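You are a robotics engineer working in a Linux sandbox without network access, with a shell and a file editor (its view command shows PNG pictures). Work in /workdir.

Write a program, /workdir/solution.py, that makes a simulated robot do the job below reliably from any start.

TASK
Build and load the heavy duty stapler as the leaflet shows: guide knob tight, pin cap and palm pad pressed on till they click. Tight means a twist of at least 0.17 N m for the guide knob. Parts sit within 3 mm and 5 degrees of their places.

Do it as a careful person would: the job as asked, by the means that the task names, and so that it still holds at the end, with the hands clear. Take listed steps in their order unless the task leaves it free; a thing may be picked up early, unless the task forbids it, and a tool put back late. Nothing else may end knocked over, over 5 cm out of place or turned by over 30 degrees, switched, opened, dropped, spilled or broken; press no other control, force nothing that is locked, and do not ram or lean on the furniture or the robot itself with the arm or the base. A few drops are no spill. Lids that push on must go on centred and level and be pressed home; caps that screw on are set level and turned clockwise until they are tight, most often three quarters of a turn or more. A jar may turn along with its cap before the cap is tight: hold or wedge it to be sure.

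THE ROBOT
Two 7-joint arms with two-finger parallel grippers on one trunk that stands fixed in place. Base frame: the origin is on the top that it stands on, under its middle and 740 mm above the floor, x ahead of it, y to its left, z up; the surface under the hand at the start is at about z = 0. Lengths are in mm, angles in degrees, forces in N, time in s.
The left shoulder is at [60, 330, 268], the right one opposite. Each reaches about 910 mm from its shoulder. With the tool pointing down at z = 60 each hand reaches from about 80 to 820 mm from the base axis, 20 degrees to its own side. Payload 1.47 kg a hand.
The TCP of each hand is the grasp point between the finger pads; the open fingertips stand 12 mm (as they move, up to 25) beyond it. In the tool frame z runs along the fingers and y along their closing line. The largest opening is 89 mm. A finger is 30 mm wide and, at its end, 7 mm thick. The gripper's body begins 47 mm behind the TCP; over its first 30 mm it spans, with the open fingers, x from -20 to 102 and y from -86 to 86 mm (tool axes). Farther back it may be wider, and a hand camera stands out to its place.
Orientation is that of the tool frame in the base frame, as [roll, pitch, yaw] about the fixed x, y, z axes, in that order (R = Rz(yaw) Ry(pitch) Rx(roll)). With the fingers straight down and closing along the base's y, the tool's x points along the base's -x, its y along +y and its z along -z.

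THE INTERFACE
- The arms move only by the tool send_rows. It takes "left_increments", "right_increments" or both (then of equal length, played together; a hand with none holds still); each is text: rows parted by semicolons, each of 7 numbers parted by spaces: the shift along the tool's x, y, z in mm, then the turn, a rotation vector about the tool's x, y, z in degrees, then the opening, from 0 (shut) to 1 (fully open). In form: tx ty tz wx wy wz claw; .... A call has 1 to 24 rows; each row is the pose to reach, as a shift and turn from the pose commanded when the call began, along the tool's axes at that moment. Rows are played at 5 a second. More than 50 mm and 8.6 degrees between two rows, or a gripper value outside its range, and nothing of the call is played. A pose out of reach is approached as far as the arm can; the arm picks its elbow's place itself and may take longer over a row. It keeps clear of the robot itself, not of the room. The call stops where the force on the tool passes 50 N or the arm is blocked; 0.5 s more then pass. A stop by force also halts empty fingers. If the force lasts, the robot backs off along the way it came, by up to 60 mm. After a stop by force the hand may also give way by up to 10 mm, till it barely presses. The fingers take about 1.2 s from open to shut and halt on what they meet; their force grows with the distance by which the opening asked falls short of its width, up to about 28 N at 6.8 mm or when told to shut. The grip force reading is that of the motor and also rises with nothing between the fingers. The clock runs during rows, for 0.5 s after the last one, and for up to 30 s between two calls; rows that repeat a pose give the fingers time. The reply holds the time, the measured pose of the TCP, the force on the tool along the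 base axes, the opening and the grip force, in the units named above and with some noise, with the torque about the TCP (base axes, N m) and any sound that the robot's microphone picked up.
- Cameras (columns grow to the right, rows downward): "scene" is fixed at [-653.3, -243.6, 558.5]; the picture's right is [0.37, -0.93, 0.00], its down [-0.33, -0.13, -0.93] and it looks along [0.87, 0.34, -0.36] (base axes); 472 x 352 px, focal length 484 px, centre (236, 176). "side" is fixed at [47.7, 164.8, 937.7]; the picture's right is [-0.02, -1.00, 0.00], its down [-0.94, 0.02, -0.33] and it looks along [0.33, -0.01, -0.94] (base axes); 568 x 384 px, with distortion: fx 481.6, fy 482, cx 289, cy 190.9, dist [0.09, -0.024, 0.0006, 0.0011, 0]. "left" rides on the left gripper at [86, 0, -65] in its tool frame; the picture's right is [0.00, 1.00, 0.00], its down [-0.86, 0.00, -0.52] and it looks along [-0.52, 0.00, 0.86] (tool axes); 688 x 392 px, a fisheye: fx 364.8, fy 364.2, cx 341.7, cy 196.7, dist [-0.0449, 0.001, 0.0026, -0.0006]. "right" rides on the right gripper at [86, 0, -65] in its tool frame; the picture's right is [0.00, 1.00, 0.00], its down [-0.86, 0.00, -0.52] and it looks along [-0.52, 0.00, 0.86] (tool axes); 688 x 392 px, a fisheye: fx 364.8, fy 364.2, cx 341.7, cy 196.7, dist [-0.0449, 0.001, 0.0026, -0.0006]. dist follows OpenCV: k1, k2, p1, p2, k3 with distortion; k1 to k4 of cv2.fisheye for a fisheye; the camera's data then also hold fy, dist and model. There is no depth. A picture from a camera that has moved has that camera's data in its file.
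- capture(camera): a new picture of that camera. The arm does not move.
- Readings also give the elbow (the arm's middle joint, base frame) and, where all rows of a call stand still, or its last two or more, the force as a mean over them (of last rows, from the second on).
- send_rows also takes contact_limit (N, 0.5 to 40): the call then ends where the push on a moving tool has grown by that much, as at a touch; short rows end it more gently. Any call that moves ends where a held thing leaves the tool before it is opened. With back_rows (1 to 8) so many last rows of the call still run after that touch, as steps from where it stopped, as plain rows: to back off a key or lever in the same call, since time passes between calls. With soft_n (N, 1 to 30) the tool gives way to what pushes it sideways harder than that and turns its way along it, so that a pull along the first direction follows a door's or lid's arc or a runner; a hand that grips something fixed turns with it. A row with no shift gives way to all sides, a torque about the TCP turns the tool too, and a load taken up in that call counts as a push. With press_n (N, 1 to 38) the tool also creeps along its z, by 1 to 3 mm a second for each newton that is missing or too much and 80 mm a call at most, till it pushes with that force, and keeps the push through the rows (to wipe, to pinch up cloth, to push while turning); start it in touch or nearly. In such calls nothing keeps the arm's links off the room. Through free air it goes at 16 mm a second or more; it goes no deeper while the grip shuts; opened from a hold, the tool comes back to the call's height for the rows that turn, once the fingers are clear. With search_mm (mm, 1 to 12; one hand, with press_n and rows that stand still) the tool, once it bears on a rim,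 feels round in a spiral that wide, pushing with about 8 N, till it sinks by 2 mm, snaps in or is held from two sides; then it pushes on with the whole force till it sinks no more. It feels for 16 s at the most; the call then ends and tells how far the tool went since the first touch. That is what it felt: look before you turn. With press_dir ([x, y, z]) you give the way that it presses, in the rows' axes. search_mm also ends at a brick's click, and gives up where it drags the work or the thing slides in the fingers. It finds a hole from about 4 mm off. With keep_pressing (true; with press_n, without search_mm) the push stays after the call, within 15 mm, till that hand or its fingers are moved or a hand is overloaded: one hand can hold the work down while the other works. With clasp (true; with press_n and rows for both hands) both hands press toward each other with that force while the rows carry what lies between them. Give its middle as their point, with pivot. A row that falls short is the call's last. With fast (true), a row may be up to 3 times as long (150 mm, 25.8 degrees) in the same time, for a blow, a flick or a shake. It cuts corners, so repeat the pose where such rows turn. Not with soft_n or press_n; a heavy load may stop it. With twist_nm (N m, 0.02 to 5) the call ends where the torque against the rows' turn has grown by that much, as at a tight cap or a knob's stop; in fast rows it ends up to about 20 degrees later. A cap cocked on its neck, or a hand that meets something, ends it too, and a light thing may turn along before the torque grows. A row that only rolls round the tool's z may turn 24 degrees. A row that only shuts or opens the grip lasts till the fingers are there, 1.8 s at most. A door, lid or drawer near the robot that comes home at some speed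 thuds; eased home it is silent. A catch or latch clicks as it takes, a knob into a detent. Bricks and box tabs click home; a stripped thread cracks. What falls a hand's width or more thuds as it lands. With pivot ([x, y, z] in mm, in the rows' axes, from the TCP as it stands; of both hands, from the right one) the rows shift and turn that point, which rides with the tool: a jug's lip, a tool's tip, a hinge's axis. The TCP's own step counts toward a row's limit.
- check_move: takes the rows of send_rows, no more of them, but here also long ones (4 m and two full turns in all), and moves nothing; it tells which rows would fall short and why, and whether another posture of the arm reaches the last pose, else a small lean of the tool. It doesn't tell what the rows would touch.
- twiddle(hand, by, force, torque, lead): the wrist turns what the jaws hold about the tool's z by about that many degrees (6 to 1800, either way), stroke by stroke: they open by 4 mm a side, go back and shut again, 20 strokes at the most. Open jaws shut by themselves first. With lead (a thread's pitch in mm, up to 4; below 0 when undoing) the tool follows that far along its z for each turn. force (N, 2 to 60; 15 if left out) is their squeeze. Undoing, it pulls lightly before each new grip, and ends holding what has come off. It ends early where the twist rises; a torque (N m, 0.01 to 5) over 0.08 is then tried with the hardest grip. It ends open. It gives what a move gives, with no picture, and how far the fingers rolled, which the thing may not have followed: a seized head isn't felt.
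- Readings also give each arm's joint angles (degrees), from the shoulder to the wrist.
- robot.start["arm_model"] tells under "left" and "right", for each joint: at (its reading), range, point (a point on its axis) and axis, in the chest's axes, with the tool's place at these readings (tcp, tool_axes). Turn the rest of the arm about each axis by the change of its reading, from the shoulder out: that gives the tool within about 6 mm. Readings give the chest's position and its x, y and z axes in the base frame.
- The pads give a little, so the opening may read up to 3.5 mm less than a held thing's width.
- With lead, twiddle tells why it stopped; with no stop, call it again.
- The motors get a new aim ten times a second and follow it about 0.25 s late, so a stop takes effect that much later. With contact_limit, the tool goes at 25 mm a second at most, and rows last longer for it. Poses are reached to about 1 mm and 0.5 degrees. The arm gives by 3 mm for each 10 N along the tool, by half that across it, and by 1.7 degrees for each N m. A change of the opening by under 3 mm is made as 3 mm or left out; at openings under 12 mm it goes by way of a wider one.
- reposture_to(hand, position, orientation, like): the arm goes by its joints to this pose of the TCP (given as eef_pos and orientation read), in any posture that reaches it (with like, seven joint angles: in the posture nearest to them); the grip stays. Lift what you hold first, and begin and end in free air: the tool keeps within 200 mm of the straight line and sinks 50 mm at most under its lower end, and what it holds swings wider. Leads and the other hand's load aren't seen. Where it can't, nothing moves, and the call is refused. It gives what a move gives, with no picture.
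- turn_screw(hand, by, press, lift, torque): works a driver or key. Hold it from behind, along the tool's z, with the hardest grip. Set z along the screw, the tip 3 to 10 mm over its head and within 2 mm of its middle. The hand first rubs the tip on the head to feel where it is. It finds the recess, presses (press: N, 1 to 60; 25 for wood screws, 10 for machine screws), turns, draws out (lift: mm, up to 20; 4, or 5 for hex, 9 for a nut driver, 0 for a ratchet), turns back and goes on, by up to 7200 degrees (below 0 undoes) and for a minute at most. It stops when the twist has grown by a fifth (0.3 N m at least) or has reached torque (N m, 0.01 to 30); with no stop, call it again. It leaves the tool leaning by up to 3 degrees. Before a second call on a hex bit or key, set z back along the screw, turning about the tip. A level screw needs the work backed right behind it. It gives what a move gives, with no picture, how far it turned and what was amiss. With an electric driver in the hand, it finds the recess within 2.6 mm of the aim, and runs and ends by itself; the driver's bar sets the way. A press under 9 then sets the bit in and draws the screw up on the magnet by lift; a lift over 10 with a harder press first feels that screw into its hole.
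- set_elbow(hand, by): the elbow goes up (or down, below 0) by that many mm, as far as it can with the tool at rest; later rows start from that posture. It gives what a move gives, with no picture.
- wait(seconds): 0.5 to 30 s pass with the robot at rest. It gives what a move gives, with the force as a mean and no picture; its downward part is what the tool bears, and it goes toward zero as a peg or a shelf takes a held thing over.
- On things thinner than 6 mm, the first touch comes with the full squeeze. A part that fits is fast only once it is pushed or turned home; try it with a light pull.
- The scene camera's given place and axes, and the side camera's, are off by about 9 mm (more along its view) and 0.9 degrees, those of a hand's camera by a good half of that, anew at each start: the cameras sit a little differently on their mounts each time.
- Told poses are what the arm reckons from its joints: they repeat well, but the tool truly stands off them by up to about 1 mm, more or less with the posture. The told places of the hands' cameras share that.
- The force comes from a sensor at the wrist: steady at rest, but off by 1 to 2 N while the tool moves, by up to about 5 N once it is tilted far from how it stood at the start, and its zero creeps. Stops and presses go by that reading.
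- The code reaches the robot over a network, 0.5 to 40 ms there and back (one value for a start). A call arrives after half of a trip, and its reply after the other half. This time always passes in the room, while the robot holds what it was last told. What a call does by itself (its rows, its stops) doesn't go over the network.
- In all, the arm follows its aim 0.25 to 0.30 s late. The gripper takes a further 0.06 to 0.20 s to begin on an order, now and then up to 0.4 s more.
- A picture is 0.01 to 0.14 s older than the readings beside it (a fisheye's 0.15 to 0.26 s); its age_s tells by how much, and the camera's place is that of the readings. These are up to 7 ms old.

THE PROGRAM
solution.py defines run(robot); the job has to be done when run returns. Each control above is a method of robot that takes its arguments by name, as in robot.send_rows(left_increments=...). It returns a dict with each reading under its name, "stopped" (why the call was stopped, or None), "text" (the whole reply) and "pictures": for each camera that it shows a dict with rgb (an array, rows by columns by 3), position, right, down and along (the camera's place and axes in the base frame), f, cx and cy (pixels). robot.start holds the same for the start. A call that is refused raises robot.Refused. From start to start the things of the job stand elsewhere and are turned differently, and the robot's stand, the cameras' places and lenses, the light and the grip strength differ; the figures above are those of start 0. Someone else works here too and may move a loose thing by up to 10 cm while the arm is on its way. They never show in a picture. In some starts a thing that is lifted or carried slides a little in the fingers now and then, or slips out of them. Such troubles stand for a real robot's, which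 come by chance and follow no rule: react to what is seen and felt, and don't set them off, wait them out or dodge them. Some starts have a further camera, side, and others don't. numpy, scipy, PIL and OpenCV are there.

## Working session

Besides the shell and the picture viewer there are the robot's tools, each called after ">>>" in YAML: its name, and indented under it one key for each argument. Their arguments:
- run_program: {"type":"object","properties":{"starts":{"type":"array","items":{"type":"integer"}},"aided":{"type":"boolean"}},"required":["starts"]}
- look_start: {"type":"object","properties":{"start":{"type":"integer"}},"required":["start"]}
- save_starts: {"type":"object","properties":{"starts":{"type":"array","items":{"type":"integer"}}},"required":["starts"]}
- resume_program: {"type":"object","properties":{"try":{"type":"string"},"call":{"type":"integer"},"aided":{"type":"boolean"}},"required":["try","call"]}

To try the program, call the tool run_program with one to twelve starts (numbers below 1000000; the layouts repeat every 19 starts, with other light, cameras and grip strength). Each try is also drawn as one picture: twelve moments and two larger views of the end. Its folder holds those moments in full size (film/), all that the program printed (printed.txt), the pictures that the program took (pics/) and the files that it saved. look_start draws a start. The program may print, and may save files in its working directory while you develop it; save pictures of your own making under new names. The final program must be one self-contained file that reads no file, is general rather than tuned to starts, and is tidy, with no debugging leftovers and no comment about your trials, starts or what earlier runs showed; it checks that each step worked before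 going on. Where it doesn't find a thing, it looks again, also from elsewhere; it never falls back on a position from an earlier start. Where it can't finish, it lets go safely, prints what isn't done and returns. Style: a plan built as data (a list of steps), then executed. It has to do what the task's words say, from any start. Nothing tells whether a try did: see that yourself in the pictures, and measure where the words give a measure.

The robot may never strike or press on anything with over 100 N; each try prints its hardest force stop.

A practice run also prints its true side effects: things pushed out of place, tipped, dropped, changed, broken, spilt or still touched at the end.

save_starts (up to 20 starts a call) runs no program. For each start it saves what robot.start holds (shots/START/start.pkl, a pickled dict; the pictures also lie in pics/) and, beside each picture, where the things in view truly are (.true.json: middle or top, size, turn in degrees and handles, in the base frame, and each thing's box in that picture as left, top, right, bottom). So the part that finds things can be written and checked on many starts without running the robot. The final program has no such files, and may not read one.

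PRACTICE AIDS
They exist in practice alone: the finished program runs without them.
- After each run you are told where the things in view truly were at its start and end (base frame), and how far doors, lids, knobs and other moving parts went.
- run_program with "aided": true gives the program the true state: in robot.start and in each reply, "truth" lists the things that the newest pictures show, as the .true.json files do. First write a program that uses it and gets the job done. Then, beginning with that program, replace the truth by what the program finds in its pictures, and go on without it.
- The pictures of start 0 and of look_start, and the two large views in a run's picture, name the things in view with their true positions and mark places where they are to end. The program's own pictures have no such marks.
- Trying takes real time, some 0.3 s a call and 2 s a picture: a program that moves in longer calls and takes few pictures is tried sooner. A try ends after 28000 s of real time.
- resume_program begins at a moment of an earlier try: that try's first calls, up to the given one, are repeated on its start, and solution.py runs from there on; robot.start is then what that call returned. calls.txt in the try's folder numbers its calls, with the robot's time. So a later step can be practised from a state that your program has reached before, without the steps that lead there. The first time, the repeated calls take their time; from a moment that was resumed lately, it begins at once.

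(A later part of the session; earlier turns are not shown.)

```bash
cd /workdir && ls . src dev && wc -l src/*.py && cat src/00* src/10_math.py src/20_shapes.py
```

```text
.:
dev
pics
runs
shots
sol.py
solution.py
src
start0

dev:
ba.py
build.sh
c.sh
c1.py
c2.py
c3.py
c4.py
c5.py
c6.py
c7.py
cal7.pkl
cal_005_left.pkl
cal_006_left.pkl
cal_006_right.pkl
calls.sh
colour.py
e1.py
e2.py
e3.py
e4.py
ed.py
g1.py
g2.py
go.sh
h.py
lay.py
lay.txt
lib0.py
log.sh
m1.py
p2.sh
par.sh
pf1.py
pf2.py
src_029
stat.py
t1.py
t2.py
t3.py
t4.py
tools.py
vis.py
x0.py
x1.py
x10.py
x2.py
x3.py
x4.py
x5.py
x6.py
x7.py
x8.py
x9.py

src:
10_math.py
20_shapes.py
30_hand.py
40_view.py
45_find.py
50_grasp.py
60_scene.py
70_job.py
90_plan.py
   98 src/10_math.py
  271 src/20_shapes.py
  202 src/30_hand.py
  233 src/40_view.py
  177 src/45_find.py
  112 src/50_grasp.py
  150 src/60_scene.py
  290 src/70_job.py
   43 src/90_plan.py
 1576 total
"""Build and load the heavy duty stapler as its leaflet shows.

The left hand does the work; the right hand backs the hinge pin while its cap is pressed on.
Things are found by fitting simple solid models to pictures of the left hand's camera.
PLAN, at the end of this file, lists the steps.  Units: mm, degrees, N, N m.
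"""
import copy
import itertools
from dataclasses import dataclass
from functools import lru_cache

import cv2
import numpy as np
from scipy import ndimage
from scipy.spatial import ConvexHull
from scipy.spatial.transform import Rotation

inv, norm = np.linalg.inv, np.linalg.norm
X, Y, Z = np.eye(3)


# ---------------------------------------------------------------- poses (4 x 4 matrices)

def unit(v):
    v = np.asarray(v, float)
    return v / (norm(v, axis=-1, keepdims=True) + 1e-12)


def dot(a, b):
    return np.einsum("...i,...i->...", a, b)


def pose(place=(0, 0, 0), axes=np.eye(3)):
    m = np.eye(4)
    m[:3, :3], m[:3, 3] = axes, place
    return m


def shift(x=0.0, y=0.0, z=0.0):
    return pose((x, y, z))


def turn(rotation_vector):
    return pose(axes=Rotation.from_rotvec(rotation_vector, degrees=True).as_matrix())


def turn_of(m):
    return Rotation.from_matrix(m[:3, :3]).as_rotvec(degrees=True)


def apply(m, points):
    return np.asarray(points, float) @ m[:3, :3].T + m[:3, 3]


def angle(a, b):
    return np.degrees(np.arccos(np.clip(dot(unit(a), unit(b)), -1, 1)))


def swing(a, b):
    """The shortest turn that takes direction a to direction b."""
    axis = np.cross(unit(a), unit(b))
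    if norm(axis) < 1e-6:
        axis = np.cross(a, np.eye(3)[np.argmin(np.abs(a))])
    return turn(unit(axis) * angle(a, b))


def nudged(m, step):
    """m shifted by step[:3] and turned about its own origin by step[3:], along the outer axes."""
    return pose(m[:3, 3] + step[:3], turn(step[3:])[:3, :3] @ m[:3, :3])


def step_between(a, b):
    """The step that nudges a to b."""
    return np.r_[b[:3, 3] - a[:3, 3], turn_of(b @ inv(a))]


def apart(a, b):
    step = step_between(a, b)
    return norm(step[:3]), norm(step[3:])


def heading(v):
    return np.degrees(np.arctan2(v[1], v[0]))


def on_table(m):
    return pose(m[:3, 3] * (1, 1, 0)) @ turn(heading(m[:, 0]) * Z)


def grid(*axes):
    return np.stack(np.meshgrid(*axes, indexing="ij"), -1).reshape(-1, len(axes)).astype(float)


# All poses are kept in the bench's axes: x along the leaflet to its right, y toward it, z up.
BENCH = turn(-135 * Z)
TO_BENCH = inv(BENCH)


# ---------------------------------------------------------------- solid models

class Solid:
    """The convex hull of some points.  Without a paint it only takes up room and hides things."""

    def __init__(self, points, paint=None, fillet=0.0, edged=True):
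        self.hull = ConvexHull(points)
        self.corners = self.hull.points[self.hull.vertices]
        self.planes = np.unique(self.hull.equations.round(5), axis=0)
        self.low, self.high = self.corners.min(0), self.corners.max(0)
        self.paint, self.fillet, self.edged = paint, fillet, edged and paint is not None
        self.frame = np.vstack([self.corners] + [row[:3] for row in self.edge_samples(25.0)])

    def distance(self, points):
        return (self.planes[:, :3] @ points.T + self.planes[:, 3:]).max(0)

    def hides(self, points, eye, skin):
        start, end = (self.planes[:, :3] @ p + self.planes[:, 3:] - skin for p in (points.T, eye[:, None]))
        cut = start / (start - end + 1e-12)
        enter = np.where(start > 0, np.where(end > 0, 2, cut), 0).max(0)
        return enter < np.where((end > 0) & (start <= 0), cut, 1).min(0)

    def depths(self, eye, rays):
        """How far each ray from the eye goes till it meets the solid."""
        slope = np.tensordot(np.float32(self.planes[:, :3]), rays, (1, 2))
        cut = np.float32(self.planes[:, :3] @ eye + self.planes[:, 3])[:, None, None] / (-1e-9 - slope)
        enter, leave = np.where(slope < 0, cut, 0).max(0), np.where(slope < 0, np.inf, cut).min(0)
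        return np.where(enter < leave, enter, np.inf)

    def edge_samples(self, spacing):
        """Rows of: point, tangent, the two faces' normals, length (long edges count less), fillet."""
        points, normals = self.hull.points, self.hull.equations[:, :3]
        for i, (triangle, neighbours) in enumerate(zip(self.hull.simplices, self.hull.neighbors)):
            for k, j in enumerate(neighbours):
                if j > i and normals[i] @ normals[j] < 0.9999:
                    a, b = points[np.delete(triangle, k)]
                    count = max(1, round(norm(b - a) / spacing))
                    for share in (np.arange(count) + 0.5) / count:
                        yield np.r_[a + share * (b - a), unit(b - a), normals[i], normals[j],
                                    min(norm(b - a), np.sqrt(30 * norm(b - a))) / count, self.fillet]

    def face_samples(self, spacing):
        """Rows of: point, normal; one for each square of the spacing."""
        a, b, c = self.hull.points[self.hull.simplices].transpose(1, 0, 2)
        area = np.cumsum(norm(np.cross(b - a, c - a), axis=1) / 2)
        k = np.arange(max(1, round(area[-1] / spacing ** 2))) + 0.5
        face = np.searchsorted(area, k / len(k) * area[-1])
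        uv = np.outer(k, (0.7548777, 0.5698403)) % 1
        uv = np.where(uv.sum(1, keepdims=True) > 1, 1 - uv, uv)
        points = a[face] + uv[:, :1] * (b - a)[face] + uv[:, 1:] * (c - a)[face]
        return np.c_[points, self.hull.equations[face, :3]]


def box(x, y, z, *look, **more):
    """Each side is a (from, to) pair or a half width."""
    return Solid(grid(*[s if np.ndim(s) else (-s, s) for s in (x, y, z)]), *look, **more)


def lathe(profile, *look, at=(0, 0), sides=24, **more):
    """A body of revolution about z, from (radius, z) pairs."""
    turns = np.arange(sides) * 2 * np.pi / sides
    return Solid([(at[0] + r * np.cos(t), at[1] + r * np.sin(t), z)
                  for r, z in profile for t in turns], *look, **more)


def prism(x, outline, *look, **more):
    """An outline of (y, z) pairs drawn out along x."""
    return Solid([(side, y, z) for side in x for y, z in outline], *look, **more)


def bore(centre, normal, radius):
    """Edge samples round the mouth of a hole."""
    turns = np.arange(12) * np.pi / 6
    spokes = apply(swing(Z, normal), np.c_[np.cos(turns), np.sin(turns), 0 * turns])
    return [np.r_[np.add(centre, radius * s), np.cross(normal, s), normal, normal, radius * np.pi / 6, 0]
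            for s in spokes]


def line(xs, y, z):
    """Edge samples, 2 mm long, of a line along x that shows from above."""
    return [np.r_[x, y, z, X, Z, Z, 2, 0] for x in xs]


class Shape:
    """A thing made of solids, with sample points on its edges and faces.

    ups: its directions that can point up when it is at rest.  twins: the turns that leave it the same.
    """

    def __init__(self, solids, bores=(), spacing=2.0, ups=(Z,), twins=(np.eye(4),)):
        self.solids, self.spacing, self.ups, self.twins = solids, spacing, unit(ups), np.array(twins)
        self.corners = np.vstack([s.corners for s in solids])
        self.low, self.high = self.corners.min(0), self.corners.max(0)
        self.radius = norm(self.corners, axis=1).max()
        edges, faces, paints = [np.reshape(bores, (-1, 14))], [], []
        for solid in solids:
            others = [s for s in solids if s is not solid]
            if solid.edged:
                rows = np.array(list(solid.edge_samples(spacing)))
                aside = 0.3 * unit(rows[:, 6:9] - rows[:, 9:12]) - 0.02 * (rows[:, 6:9] + rows[:, 9:12])
                edges.append(rows[(self.distance(rows[:, :3] + aside, others) > 0)
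                                  & (self.distance(rows[:, :3] - aside, others) > 0)])
            rows = solid.face_samples(spacing * 1.25)
            faces.append(rows[self.distance(rows[:, :3] + 0.1 * rows[:, 3:], others) > 0])
            paints += [solid.paint or ""] * len(faces[-1])
        self.edges, self.faces, self.paints = np.vstack(edges), np.vstack(faces), np.array(paints)
        self.skin = np.vstack([self.corners, self.faces[:, :3]])
        painted = np.flatnonzero(self.paints != "")
        self.probes = painted[::len(painted) // 300 + 1]

    def distance(self, points, solids=None, far=40.0):
        """Signed distance of each point from the shape, never too large, and `far` at the most."""
        result = np.full(len(points), far, float)
        for solid in self.solids if solids is None else solids:
            near = np.all((points > solid.low - far) & (points < solid.high + far), axis=1)
            if near.any():
                result[near] = np.minimum(result[near], solid.distance(points[near]))
        return result

    def hides(self, points, eye, skin=-0.08):
        return np.any([s.hides(points, eye, skin) for s in self.solids], axis=0)

    def apart(self, a, b):
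        """Distance and angle between two poses, of which a twin's counts as the same."""
        trace = np.einsum("ij,kij->k", (inv(a) @ b)[:3, :3], self.twins[:, :3, :3]).max()
        return norm(a[:3, 3] - b[:3, 3]), np.degrees(np.arccos(np.clip((trace - 1) / 2, -1, 1)))

    def outline(self, eye):
        """The edge samples seen from the eye: points, tangents, lengths, and which lie on a contour."""
        point, one, two = self.edges[:, :3], self.edges[:, 6:9], self.edges[:, 9:12]
        sight = unit(eye - point)
        a, b, bend = dot(sight, one), dot(sight, two), dot(one, two)
        contour = (a > 0) != (b > 0)
        seen = np.flatnonzero(contour | ((np.minimum(a, b) > 0.04) & ((bend < 0.75) | (bend > 0.99995))))
        seen = seen[~self.hides(point[seen], eye)]
        rows, contour = self.edges[seen], contour[seen]
        middle = one[seen] + two[seen]
        across = unit(np.cross(sight[seen], rows[:, 3:6]))
        bulge = np.where(contour[:, None], across * np.sign(dot(across, middle))[:, None], unit(middle))
        points = rows[:, :3] + rows[:, 13:] * (bulge - middle / (1 + bend[seen, None]))
        return points, rows[:, 3:6], rows[:, 12], contour


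SIDES = (-1, 1)
HALF_TURNS = [turn(a * Z) for a in (0, 180)]
ALL_TURNS = [turn(a * Z) for a in range(0, 360, 2)]
HINGE = np.array([0.0, 118.0, 68.0])

BASE = Shape(
    [Solid([(x * (26 + 10 * np.cos(t)), y * (130 + 10 * np.sin(t)), z) for x in SIDES for y in SIDES
            for t in np.linspace(0, np.pi / 2, 6) for z in (1.5, 18)], "grey", 1.5),
     box(17.7, (96, 140), (18, 54), "grey", edged=False), box(17.7, (135.6, 140), (54, 66), "grey", edged=False),
     box(28, 130, (0, 1.5), "grey", edged=False),
     lathe([(2.7, 18), (2.7, 32), (1.9, 33)], "grey", at=(0, -78), sides=12),
     lathe([(5.4, 18), (5.4, 32.5), (4.3, 34)], "grey", at=(0, -51), sides=16)]
    + [solid for s in SIDES for solid in (
        lathe([(2.5, 18), (2.5, 24), (1.3, 25.5)], "grey", at=(11 * s, -124), sides=12),
        box((17.7 * s, 23.2 * s), (96, 140), (18, 78), "grey"),
        Solid([(x * s, y, z) for x, z in ((17.7, 78), (23.2, 78), (20.3, 84), (23.2, 84))
               for y in (96, 140)], "grey"),
        prism((17.7 * s, 23.2 * s), [(50.5, 18), (96, 18), (96, 56)], "grey"))],
    [bore(HINGE + 23.2 * s * X, s * X, 4.3) for s in SIDES], spacing=3.0)

ANVIL = Shape([box(18, 13, 5, "steel", 0.5)], [bore((11 * x, 0, 5 * z), z * Z, 3.3) for x in SIDES for z in SIDES],
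              ups=(Z, Y, -Z), twins=HALF_TURNS)

GUIDE = Shape([box(40, 14, (-5, 0), "yellow", 0.4), box(40, (-14, -10.5), (0, 12), "yellow", 0.4)]
              + [box((36.8 * s, 40 * s), 14, (-12, -5), "yellow", 0.4) for s in SIDES],
              [bore((0, 0, 0), Z, 3.6), bore((0, 0, -5), -Z, 3.6)], ups=(Z, Y, (0, -0.44, -0.9)))

KNOB = Shape([lathe([(12.7, 2), (12.7, 10), (10.8, 12)], "black"), lathe([(7.2, -12), (7.2, 2)], "black")],
             ups=(Z, (0, 0.93, 0.36), -Z), twins=ALL_TURNS)

SPRING = Shape([lathe([(9, -18), (9, 18)], "grey", 1.0)], ups=(Z, Y),
               twins=ALL_TURNS + [m @ turn(180 * X) for m in ALL_TURNS])

MAGAZINE = Shape(
    [box(11, (-135, -121.5), (-12, 16), "steel", 0.5), box(11, (-121.5, 135), (-10, -7), "steel"),
     box(7.8, (44, 48), (-7, 3), "steel"), lathe([(3, -16), (5, -10)], at=(0, -51), sides=8)]
    + [solid for s in SIDES for solid in (box((7.8 * s, 11 * s), (-121.5, 100), (-7, 3), "steel"),
                                          box((7.8 * s, 11 * s), (100, 135), (-7, 14), "steel"))],
    [bore((11 * s, 118, 4), s * X, 4.3) for s in SIDES], spacing=2.5)

STRIP = Shape([box(6.5, 22.5, (9, 10), "copper")] + [box((5.5 * s, 6.5 * s), 22.5, (-10, 9), "copper") for s in SIDES],
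              ups=(Z, X, -Z), twins=HALF_TURNS)

PUSHER = Shape([box(6.5, (-36, -12), 10.5, "orange", 0.7), box(6.5, (32, 36), (-10.5, 1.5), "steel", 0.5),
                Solid([(4.5 * np.cos(t), y, 4.5 * np.sin(t) - 4) for y in (-12, 32)
                       for t in np.arange(8) * np.pi / 4], "steel", edged=False)], ups=(Z, X, -X, -Z))

LEVER = Shape(
    [prism((-16.5, 16.5), outline, "blue", 1.3) for outline in (
        [(-137.7, 11.3), (-137.7, 24.7), (-99, 24.7), (-99, 10)],
        [(-99, 10), (-99, 24.7), (-18, 16.7), (-18, 1.5)],
        [(-18, 1.5), (-18, 16.7), (137.7, -1), (137.7, -7.8), (102.5, -7.8)])]
    + [lathe([(4, 24.7), (4, 30), (2.3, 32)], "grey", at=(0, -117), sides=12), box(6, (-124, -118), (-4, 12))]
    + [solid for s in SIDES for solid in (box((8 * s, 16.3 * s), (-33, -21), (-22, 4), "blue", 0.5),
                                          box((12.5 * s, 16.5 * s), (102.5, 137.7), (-31.3, -7.8), "blue", 0.5))],
    [bore((16.5 * s, 120.5, -21), s * X, 4.3) for s in SIDES], spacing=3.0)

PIN = Shape([lathe([(9.3, 21.6), (9.3, 34.5), (8.3, 35.5)], "steel"),
             lathe([(1.5, -35.5), (3.4, -32.2), (3.4, 21.6)], "steel", sides=16)], ups=(Y, (0, 1, 0.11)), twins=ALL_TURNS)

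CAP = Shape([lathe([(10, -8), (10, 6), (8.7, 8)], "black")], [bore((0, 0, -8), -Z, 4)],
            ups=(Z, Y), twins=ALL_TURNS)

PAD = Shape([lathe([(19, -8), (19, 2.5), (13, 6.6), (4, 8)], "red", sides=32)], [bore((0, 0, -8), -Z, 4.5)],
            ups=(Z, Y, -Z), twins=ALL_TURNS)

LEAFLET = Shape([box(210, (-96, -90), (0, 5), "grey", edged=False),
                 prism((-232, 232), [(-95, 0), (-95, 5), (90, 267), (96, 267), (96, 0)])],
                line(range(-204, 205, 4), -96, 3), spacing=5.0)

WALL = Shape([box(800, (100, 140), (0, 800))], spacing=100.0)

SMALL_BOARD = Shape(
    [box(105, 115, (0, 8), "board"), lathe([(4.5, 8), (4.5, 16)], at=(25, 88), sides=8)]
    + [box((x - 4, x + 4), (70, 106), (8, 17)) for x in (-72, -28)]
    + [box((x - 3, x + 3), y, (8, z)) for x in (11, 46)
       for y, z in (((-95, -65), 20), ((-89, -84), 25), ((-76, -71), 25))], spacing=6.0)

LONG_BOARD = Shape(
    [box(65, 140, (0, 8), "board")] + [box((-46, -8), (y - 5, y + 5), (8, 18)) for y in (-96, 99)]
    + [box((13, 57), (-38, -22), (8, 26)), box((13, 57), (108, 128), (8, 17))], spacing=6.0)

ROOM = Shape([lathe([(72, 0), (95, 380)], at=(60, 330 * s), sides=12) for s in SIDES]
             + [lathe([(60, 0), (60, 600)], sides=8)], spacing=100.0)


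def clearance(points, bodies, far=20.0):
    """Each point's distance from the table and from these (shape, pose) pairs, `far` at the most."""
    result = np.minimum(points[:, 2], far)
    for shape, place in bodies:
        local = apply(inv(place), points)
        near = np.all((local > shape.low - far) & (local < shape.high + far), axis=1)
        if near.any():
            result[near] = np.minimum(result[near], shape.distance(local[near], far=far))
    return result


def reach_of(opening):
    """How far the fingertips stand beyond the TCP: the fingers swing on 55 mm links."""
    return np.sqrt(55.0 ** 2 - (opening / 2 - 9.0) ** 2) - 30.0


@lru_cache(maxsize=None)
def fingers(opening):
    tip, half = reach_of(opening), opening / 2
    plate = [(x * a, tip - back) for x in SIDES for a, back in ((15.8, 38), (15.8, 4.2), (14.9, 2.1), (12.8, 1.2))]
    return Shape([solid for s in SIDES for solid in (
        Solid([(x, s * (half + y), z) for x, z in plate for y in (0, 7)], "black"),
        box(8, (s * (half + 7), s * (half + 15)), (tip - 40, tip - 9)),
        box(16, (s * (half + 2), s * (half + 18)), (tip - 58, tip - 38)))], spacing=2.4)



@lru_cache(maxsize=None)
def hand_skin(narrowest, widest):
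    """Points round the room that the hand needs while its fingers move between two openings."""
    tips = reach_of(np.linspace(narrowest, widest, 5))
    tip, root, inner, outer = tips.max(), tips.min() - 38, narrowest / 2 + 1.5, widest / 2 + 2
    fine = [Solid([(x * a, s * y, z) for x in SIDES for a, y, z in corners]) for s in SIDES for corners in (
        [(a, y, z) for a, z in ((14.5, tip), (17.5, tip - 3), (17.5, root)) for y in (inner, outer + 7)],
        [(10, outer, tip - 7), (10, outer + 12, tip - 7), (10, outer + 15, tip - 14), (10, outer + 15, root)])]
    coarse = [prism((-20, 20), [(s * (inner + 2), tip - 36), (s * (outer + 19), tip - 36), (s * (outer + 55), -35),
                                (s * (outer + 55), -80), (s * inner, -80)]) for s in SIDES]
    coarse += [box((-28, 40), 56, (-80, -45)), box(45, 58, (-250, -80)), box((-66, 0), 26, (-130, -82)),
               Solid([(x, 22 * s, z) for s in SIDES for x, z in ((68, -70), (102, -54), (121, -88), (115, -106), (35, -138))])]
    return np.vstack([solid.face_samples(spacing)[:, :3] for solids, spacing in ((fine, 4), (coarse, 14))
                      for solid in solids] + [solid.frame for solid in fine + coarse])
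cat: 'src/00*': No such file or directory
```

```bash
cd /workdir && cat src/30_hand.py
```

```text
# ---------------------------------------------------------------- arms and hands

OPEN = 89.0


class Trouble(Exception):
    """Something went otherwise than planned."""


class NoWay(Trouble):
    """A hand has no way to where it should go."""


def downward(facing, lean=0.0):
    """The tool pointing down with its camera on the side of that heading, then leaning so that the camera rises."""
    return turn((facing - 180) * Z) @ turn((180 + lean) * Y)


def raised(place, height):
    return shift(z=max(0.0, height - place[2, 3])) @ place


class Arm:
    """The kinematics of one arm."""

    def __init__(self, start, name):
        model = start["arm_model"][name]
        chest = TO_BENCH @ pose(start["chest position"])
        self.zero, self.limits = np.array(model["at"]), np.transpose(model["range"])
        self.points, self.axes = apply(chest, model["point"]), unit(model["axis"]) @ chest[:3, :3].T
        self.tool = chest @ pose(model["tcp"], Rotation.from_matrix(np.transpose(model["tool_axes"])).as_matrix())

    def chain(self, joints):
        """The tool's pose at these joint angles, and a point and the axis of each joint."""
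        turns = Rotation.from_rotvec(self.axes * (joints - self.zero)[:, None], degrees=True).as_matrix()
        links = np.array(list(itertools.accumulate((pose(p - r @ p, r) for p, r in zip(self.points, turns)), np.matmul)))
        return (links[-1] @ self.tool, dot(links[:, :3, :3], self.points[:, None]) + links[:, :3, 3],
                dot(links[:, :3, :3], self.axes[:, None]))

    def solve(self, goal, joints, upright=0.0):
        """Joint angles for a pose, from these on; `upright` draws the elbow up.  None if it is out of reach."""
        for k in range(60):
            tool, points, axes = self.chain(joints)
            error = step_between(tool, goal) * np.repeat([0.2, 1], 3)
            pull = (np.clip(joints, self.limits[0] + 4, self.limits[1] - 4) - joints
                    - upright * joints[2] * np.eye(7)[2]) * (k < 45)
            jacobian = np.c_[0.2 * np.radians(np.cross(axes, tool[:3, 3] - points)), axes]
            step = pull + jacobian @ np.linalg.solve(jacobian.T @ jacobian + 1e-4 * np.eye(6), error - pull @ jacobian)
            if norm(error) < 0.02 and norm(step) < 0.2:
                return joints
            joints = np.clip(joints + step / max(1, np.abs(step).max() / 25), self.limits[0] + 2, self.limits[1] - 2)
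        return None

    def posture(self, goal):
        """Joint angles for a pose with the elbow up and the wrist well within its range, or None."""
        swivel = heading(apply(BENCH, apply(goal, -250 * Z) - self.points[0])) * self.axes[0, 2]
        seed = np.array([swivel, 0, 0, 110, 0, 70, 0.0])
        tool, _, axes = self.chain(seed)
        roll = ((heading(goal[:3, 1]) - heading(tool[:3, 1])) * axes[6, 2] + 180) % 360 - 180
        for seed[6] in (roll, -roll)[:1 + (abs(roll) > 120)]:
            joints = self.solve(goal, seed.copy(), upright=0.3)
            if joints is not None and abs(joints[6]) < 155 and abs(joints[2]) < 45 and joints[5] > 5:
                return joints
        return None

    def reaches(self, goal, bodies):
        """Whether a pose can be had with forearm and wrist off these bodies; the robot keeps clear of itself."""
        joints = self.posture(goal)
        if joints is None:
            return False
        points, bodies = self.chain(joints)[1], [body for body in bodies if body[0] is not ROOM]
        return clearance(np.linspace(points[[3, 5]], points[[5, 6]], 6).reshape(-1, 3), bodies, 85).min() >= 85


class Hand:
    """One hand.  Both hands share the robot's latest readings."""

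    def __init__(self, robot, name, readings):
        self.robot, self.name, self.readings = robot, name, readings
        self.arm = Arm(readings, name)
        self.opening, self.tare = OPEN, np.zeros(6)
        self.held_width = None

    @property
    def pose(self):
        axes = Rotation.from_euler("xyz", self.readings[self.name + "_orientation"], degrees=True).as_matrix()
        return TO_BENCH @ pose(self.readings[self.name + "_eef_pos"], axes)

    @property
    def joints(self):
        return np.array(self.readings[self.name + "_joint angles"], float)

    @property
    def width(self):
        return self.readings[self.name + "_gripper_width"]

    @property
    def wrench(self):
        """Force and torque on the tool since it was last weighed."""
        force = self.readings.get(self.name + "_mean force", self.readings[self.name + "_ft_force"])
        return apply(TO_BENCH, [force, self.readings[self.name + "_torque"]]).ravel() - self.tare

    def call(self, control, **arguments):
        try:
            reply = getattr(self.robot, control)(**arguments)
        except self.robot.Refused as refusal:
            raise NoWay(f"{control} was refused: {refusal}") from None
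        self.readings.update(reply)
        if self.held_width and self.width < self.held_width - 4:
            self.held_width = None
            raise Trouble("it slipped out of the fingers")

    def rows(self, steps, origin):
        """The argument of send_rows for these steps, which are along the bench's axes."""
        rows = (np.r_[step[:3] @ origin[:3, :3], step[3:] @ origin[:3, :3], self.opening / OPEN] for step in steps)
        return {self.name + "_increments": ";".join(" ".join(f"{v:.3f}" for v in row) for row in rows)}

    def send(self, **arguments):
        """Play rows; tells whether they ran to their end rather than to a touch or twist that was asked for."""
        self.call("send_rows", **arguments)
        if self.readings["stopped"] and not {"contact_limit", "twist_nm"} & set(arguments):
            raise Trouble(f"the {self.name} hand was stopped: {self.readings['stopped']}")
        return not self.readings["stopped"]

    def nudge(self, *steps, **limits):
        return self.send(**self.rows(steps, self.pose), **limits)

    def move(self, *goals, pace=20, **limits):
        """Go through these poses in straight lines, by `pace` mm a row at the most."""
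        path = [self.pose]
        for goal in goals:
            start, step = path[-1], step_between(path[-1], goal)
            count = int(max(norm(step[:3]) / pace, norm(step[3:]) / 8)) + 1
            path += [nudged(start, step * (k + 1) / count) for k in range(count)]
        path += path[-1:] * 2
        return all(self.send(**self.rows([step_between(path[k], p) for p in path[k + 1:k + 25]], path[k]), **limits)
                   for k in range(0, len(path) - 1, 24))

    def grip(self, opening):
        self.opening, self.held_width = min(opening, OPEN), None
        self.nudge(np.zeros(6))

    def weigh(self):
        self.call("wait", seconds=0.6)
        self.tare = self.tare + self.wrench

    def reposture(self, goal, joints):
        goal = BENCH @ goal
        self.call("reposture_to", hand=self.name, position=goal[:3, 3].tolist(), like=joints.tolist(),
                  orientation=Rotation.from_matrix(goal[:3, :3]).as_euler("xyz", degrees=True).tolist())

    def travel(self, goal, bodies, load=None):
        """Go to a pose in free air, no higher over the bodies than needed.  load: points of a held thing."""
        width = round(self.width)
        points = np.vstack([hand_skin(width, width)[::2]] + ([] if load is None else [load]))
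        for height in range(0, 420, 20):
            start, end = raised(self.pose, height), raised(goal, height)
            if 0 < height < min(start[2, 3], end[2, 3]):
                continue
            first, last = self.arm.solve(start, self.joints), self.arm.posture(end)
            if first is None or last is None:
                continue
            sweep = np.abs(last - first).max()
            by_joints = load is None and sweep > 25
            sag = 50 if by_joints else 15 if sweep > 12 else 0
            path = [self.arm.chain(joints)[0] for joints in np.linspace(first, last, int(sweep / 3) + 2)]
            if clearance(np.vstack([apply(p, points) for p in path]) - sag * Z, bodies, 8).min() < 8:
                continue
            if by_joints:
                if start[2, 3] > self.pose[2, 3]:
                    self.move(start, pace=30)
                self.reposture(end, last)
                self.call("wait", seconds=0.5)
                return self.move(goal) if end[2, 3] > goal[2, 3] else None
            return self.move(start, *path[1:-1], end, goal, pace=25)
        raise NoWay("there is no free way for the hand")


def press(pushes, most, done=lambda: False):
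    """Let each hand push along its direction, ever harder up to `most`, till done; it gives way sideways.

    With `most` at zero the hands ease off instead.  Tells whether it was done.
    """
    held = {hand: hand.pose for hand in pushes}
    lead, patience = next(iter(pushes)), 3 if most else 1
    for _ in range(60):
        loads = [-hand.wrench[:3] @ way for hand, way in pushes.items()]
        wanted = max(min(min(loads) + 5, most), min(loads) - 10)
        misses = {hand: hand.wrench[:3] + wanted * way for hand, way in pushes.items()}
        patience -= wanted == most and max(map(norm, misses.values())) < 2.5
        if patience <= 0:
            break
        rows = {}
        for hand, miss in misses.items():
            rows |= hand.rows([np.r_[0.28 * miss, 0.6 * turn_of(held[hand] @ inv(hand.pose))]] * 3, hand.pose)
        lead.send(**rows)
        if done():
            return True
    return False
```

```bash
cd /workdir && cat src/40_view.py
```

```text
# ---------------------------------------------------------------- pictures

def tones_of(rgb):
    """For each pixel, the logarithms of red over green, of green over blue, and of green."""
    level = np.log(cv2.GaussianBlur(rgb.astype(np.float32), (0, 0), 1.0) + 4)
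    return level @ np.float32([[1, -1, 0], [0, 1, -1], [0, 1, 0]]).T


# A pixel has a paint as far as each weighted sum of its tones, less the table's, has gone from one bound to the other.
PAINTS = {
    "grey": [((0.55, 0.83, 0), -0.08, -0.2), ((0, 1, 0), -0.7, -0.5)],
    "black": [((0.3, 0.5, 1), -0.5, -0.9), ((1, 0, 0), 0.2, 0.1), ((0, 1, 0), 0.4, 0.2), ((0, 1, 0), -0.7, -0.5)],
    "blue": [((0, 1, 0), -0.42, -0.6)],
    "yellow": [((-3, 1, 0), 0.12, 0.3), ((0, 1, 0), 0.2, 0.4)],
    "copper": [((1, -0.3, 0), 0.03, 0.08), ((1, 0, 0), 0.02, 0.08), ((1, -0.4, 0), 0.32, 0.22)],
    "orange": [((1, -0.4, 0), 0.17, 0.3), ((1, -1, 0), 0.85, 0.65)],
    "red": [((1, -1, 0), 0.5, 0.75), ((1, 0, 0), 0.3, 0.45)],
    "board": [((1, -0.5, 0), 0.0, -0.03), ((0, 1, 0), -0.2, -0.1)],
}
PAINTS["steel"] = PAINTS["grey"]
LOOK_ALIKES = [{"grey", "steel", "black"}, {"copper", "orange"}, {"orange", "red"}]


class Camera:
    """A hand camera: its pose in the tool frame and the table's tones, both found as the job goes on."""

    def __init__(self, picture, tool):
        axes = Rotation.from_matrix(np.c_[picture["right"], picture["down"], picture["along"]]).as_matrix()
        self.mount = self.told = inv(tool) @ TO_BENCH @ pose(picture["position"], axes)
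        self.focal = np.array([picture["f"], picture["fy"]])
        self.centre = np.array([picture["cx"], picture["cy"]])
        self.distortion = np.r_[picture["dist"][::-1], 1]
        self.size = np.array(picture["rgb"].shape[1::-1])
        self.table = np.zeros(2, np.float32)
        spots = (np.dstack(np.meshgrid(*[np.arange(0, n, 2) for n in self.size])) + 0.01 - self.centre) / self.focal
        thetas = np.linspace(0, 1.6, 200)
        theta = np.interp(norm(spots, axis=2), thetas * np.polyval(self.distortion, thetas ** 2), thetas)
        self.rays = np.float32(np.dstack([unit(spots) * np.sin(theta)[..., None], np.cos(theta)]))

    def project(self, points):
        off_axis = np.hypot(points[..., 0], points[..., 1]) + 1e-9
        theta = np.arctan2(off_axis, points[..., 2])
        scale = theta * np.polyval(self.distortion, np.minimum(theta, 1.6) ** 2) / off_axis
        return self.centre + self.focal * points[..., :2] * scale[..., None]


class View:
    """A picture, with the pose and opening that the hand had."""

    def __init__(self, camera, rgb, tool, opening):
        self.camera, self.rgb, self.tool, self.opening = camera, rgb, tool, opening
        self.fingers = fingers(round(opening, 1))
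        level = cv2.GaussianBlur(rgb.astype(np.float32), (0, 0), 0.7)
        channels = level @ np.float32([[1, 1, 1], [3.5, -3.5, 0], [1.5, 1.5, -3]]).T / 3
        self.slopes = [cv2.Sobel(channels, -1, 1 - k, k, scale=1 / 8) for k in (0, 1)]
        self.grain = np.median(norm(self.slopes[0][::3, ::3], axis=2))
        self.paints, self.patches, self.taken = {}, {}, {}
        self.known_edges = np.zeros(rgb.shape[:2], np.uint8)
        self.depth = np.full(camera.rays.shape[:2], np.inf, np.float32)

    @property
    def frame(self):
        return self.tool @ self.camera.mount

    @property
    def eye(self):
        return self.frame[:3, 3]

    def project(self, points):
        return self.camera.project(apply(inv(self.frame), points))

    def painted(self, paint):
        """For each pixel, from -1 to 1: how surely it has that paint."""
        if paint not in self.paints:
            tones = tones_of(self.rgb)
            tones[..., :2] -= self.camera.table
            some = tones[::4, ::4].reshape(-1, 3)
            tones[..., 2] -= np.median(some[np.argsort(norm(some[:, :2], axis=1))[:len(some) // 3], 2])
            self.paints[paint] = np.float16(2 * np.prod([np.clip((tones @ np.float32(weights) - a) / (b - a), 0, 1)
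                                                         for weights, a, b in PAINTS[paint]], axis=0) - 1)
        return self.paints[paint]

    def draw(self, shape, place):
        """For each solid in view: its paint, a window of the picture at half size, and its depths there."""
        back = inv(place) @ self.frame
        for solid in shape.solids:
            pixels = self.project(apply(place, solid.frame)) / 2
            low, high = np.int32(np.clip([pixels.min(0) - 1, pixels.max(0) + 2], 0, self.camera.size // 2))
            if np.all(low < high):
                window = np.s_[low[1]:high[1], low[0]:high[0]]
                yield solid.paint, window, solid.depths(back[:3, 3], self.camera.rays[window] @ np.float32(back[:3, :3].T))

    def strokes(self, shape, place):
        """The ends, in the picture, of short lines along the shape's edges."""
        points, tangents = shape.outline(apply(inv(place), self.eye))[:2]
        ends = points[:, None] + 0.6 * shape.spacing * np.reshape(SIDES, (2, 1)) * tangents[:, None]
        return np.int32(self.project(apply(place, ends)).round())

    def among(self, bodies):
        """This view, knowing what the fingers and these (shape, pose) pairs cover of it."""
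        view = copy.copy(self)
        view.depth, view.known_edges, view.taken = self.depth.copy(), self.known_edges.copy(), {}
        for shape, place in [(self.fingers, self.tool), *bodies]:
            key = id(shape), (inv(place) @ self.frame).tobytes()
            if key not in self.patches:
                self.patches[key] = list(self.draw(shape, place)), list(self.strokes(shape, place))
            patches, strokes = self.patches[key]
            cv2.polylines(view.known_edges, strokes, False, 1, 3)
            for paint, window, depths in patches:
                view.depth[window] = np.minimum(view.depth[window], depths + 12 * (paint == "board"))
                view.taken.setdefault(paint, np.zeros(view.depth.shape, np.uint8))[window] |= np.isfinite(depths)
        view.depth = cv2.erode(view.depth, None)
        view.taken = {paint: cv2.dilate(mask, None) > 0 for paint, mask in view.taken.items()}
        return view

    def sees(self, points):
        """Which points are in sight, and their columns and rows."""
        pixels = np.int32(self.project(points).round())
        inside = np.clip(pixels, 4, self.camera.size - 5)
        columns, rows = inside.T
        near = norm(points - self.eye, axis=1) < self.depth[rows // 2, columns // 2] + 4
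        return np.all(pixels == inside, axis=1) & near, columns, rows

    def votes(self, points, paint):
        """How surely each point is in front of that paint, and whether the view can tell."""
        seen, columns, rows = self.sees(points)
        for other, mask in self.taken.items():
            if other in (None, paint) or any({other, paint} <= alike for alike in LOOK_ALIKES):
                seen &= ~mask[rows // 2, columns // 2]
        return np.float32(self.painted(paint)[rows, columns]) * seen, seen

    def edge_geometry(self, points, tangents):
        """For edge samples: pixel, normal in the picture, and pixels moved along it for each mm."""
        pixels = self.project(points)
        along = unit(self.project(points + 0.1 * tangents) - pixels)
        normals = along[..., ::-1] * (1, -1)
        across = unit(np.cross(points - self.eye, tangents))
        rate = dot(self.project(points + 0.1 * across) - pixels, normals) / 0.1
        return pixels, normals, across * rate[..., None]

    def match_edges(self, shape, place, spread):
        """Look for the shape's edges within about `spread` pixels of where they should be."""
        points, tangents, lengths, contour = shape.outline(apply(inv(place), self.eye))
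        points, tangents = apply(place, points), tangents @ place[:3, :3].T
        seen, columns, rows = self.sees(points)
        lengths = lengths * np.where(self.known_edges[rows, columns], 0.15, 1)
        if seen.sum() < 4:
            return None
        pixels, normals, rates = self.edge_geometry(points[seen], tangents[seen])
        along = normals[:, ::-1] * (1, -1)
        offsets = np.arange(-round(5 * spread) - 2, round(5 * spread) + 3) / 2
        lines = np.vstack([(pixels + k * along)[:, None] + offsets[:, None] * normals[:, None] for k in (-1.5, 0, 1.5)])
        dx, dy = (cv2.remap(slope, np.float32(lines), None, cv2.INTER_LINEAR).reshape(3, len(pixels), -1, 3).mean(0)
                  for slope in self.slopes)
        across, beside = (norm(dx * d[:, :1, None] + dy * d[:, 1:, None], axis=2) for d in (normals, along))
        before, here, after = across[:, :-2], across[:, 1:-1], across[:, 2:]
        power = np.maximum(here - 1.5 * beside[:, 1:-1] - 0.7 * self.grain, 0) * (here > before) * (here >= after)
        found = offsets[1:-1] + 0.25 * np.clip((after - before) / np.maximum(2 * here - before - after, 1e-6), -1, 1)
        strength = power / (power + 4)
        best = np.arange(len(found)), np.argmax(strength * np.exp(-0.5 * (found / spread) ** 2), axis=1)
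        foreshortening = norm(np.cross(unit(points[seen] - self.eye), tangents[seen]), axis=1)
        return Matches(points[seen], rates, found[best], strength[best], lengths[seen] * foreshortening, contour[seen])


@dataclass
class Matches:
    points: np.ndarray
    rates: np.ndarray
    offsets: np.ndarray
    strengths: np.ndarray
    lengths: np.ndarray
    contour: np.ndarray

    def weights(self, spread):
        return (self.strengths * self.lengths * np.where(self.contour, 1, 0.4)
                / (1 + (self.offsets / (0.6 * spread)) ** 2) ** 2)

    def jacobian(self, centre):
        """Pixels moved for each mm and degree by which the points are nudged about a centre."""
        return np.c_[self.rates, np.radians(np.cross(self.points - centre, self.rates))]


def fit(shape, place, views, leeway, spreads=(4, 3, 2, 1.5, 1.2), pivot=None):
    """Move the shape till its edges lie on those in the views.

    leeway tells how far it may go, in mm and degrees, along and about the axes of the pivot.
    """
    start = pose(place[:3, 3]) if pivot is None else pivot
    axes = np.kron(np.eye(2), start[:3, :3])
    prior = axes @ np.diag(3.0 / np.square(leeway)) @ axes.T
    pivot, local = start, inv(start) @ place
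    for spread in spreads:
        left, right = prior.copy(), prior @ step_between(pivot, start)
        for view in views:
            matches = view.match_edges(shape, pivot @ local, spread)
            if matches:
                jacobian = matches.jacobian(pivot[:3, 3])
                weighted = jacobian.T * matches.weights(spread)
                left, right = left + weighted @ jacobian, right + weighted @ matches.offsets
        pivot = nudged(pivot, np.linalg.solve(left, right))
    return pivot @ local


def fit_fingers(camera, views):
    """Shift the camera's mount till the fingers fit what stays dark in all views."""
    still = View(camera, np.sort([view.rgb for view in views], axis=0)[-2], np.eye(4), views[0].opening)
    camera.mount = camera.told
    points, normals = still.fingers.faces[still.fingers.probes, :3], still.fingers.faces[still.fingers.probes, 3:]
    halo = points + 4 * normals
    halo = halo[~still.fingers.hides(2 * halo - still.eye, still.eye, 1.0)]
    offset = max(grid(*[np.arange(-20, 21, 2)] * 3),
                 key=lambda o: still.votes(points + o, "black")[0].mean() - still.votes(halo + o, "black")[0].mean())
    camera.mount = inv(fit(still.fingers, pose(offset), [still], (5, 5, 5, 0.002, 0.002, 0.002))) @ camera.told


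def fit_mount(camera, views, base, spreads):
    """Adjust the camera's mount and the place of the stapler's base on the table till both fit all views."""
    base = on_table(base)
    for spread in spreads:
        left = np.diag(np.r_[spread ** 2 * np.repeat([1, 50], 3), 1, 1, 1e9, 1e9, 1e9, 30])
        right = left @ np.r_[step_between(camera.mount, camera.told), np.zeros(6)]
        for view in views:
            for shape, place in ((BASE, base), (view.fingers, view.tool)):
                matches = view.match_edges(shape, place, spread if shape is BASE else min(spread, 3))
                if matches:
                    jacobian = np.c_[-matches.jacobian(view.eye) @ np.kron(np.eye(2), view.tool[:3, :3]),
                                     matches.jacobian(base[:3, 3]) * (shape is BASE)]
                    weighted = jacobian.T * matches.weights(spread) * (1 if shape is BASE else 0.2)
                    left, right = left + weighted @ jacobian, right + weighted @ matches.offsets
        step = np.linalg.solve(left, right)
        camera.mount, base = nudged(camera.mount, step[:6]), nudged(base, step[6:])
    return base
```

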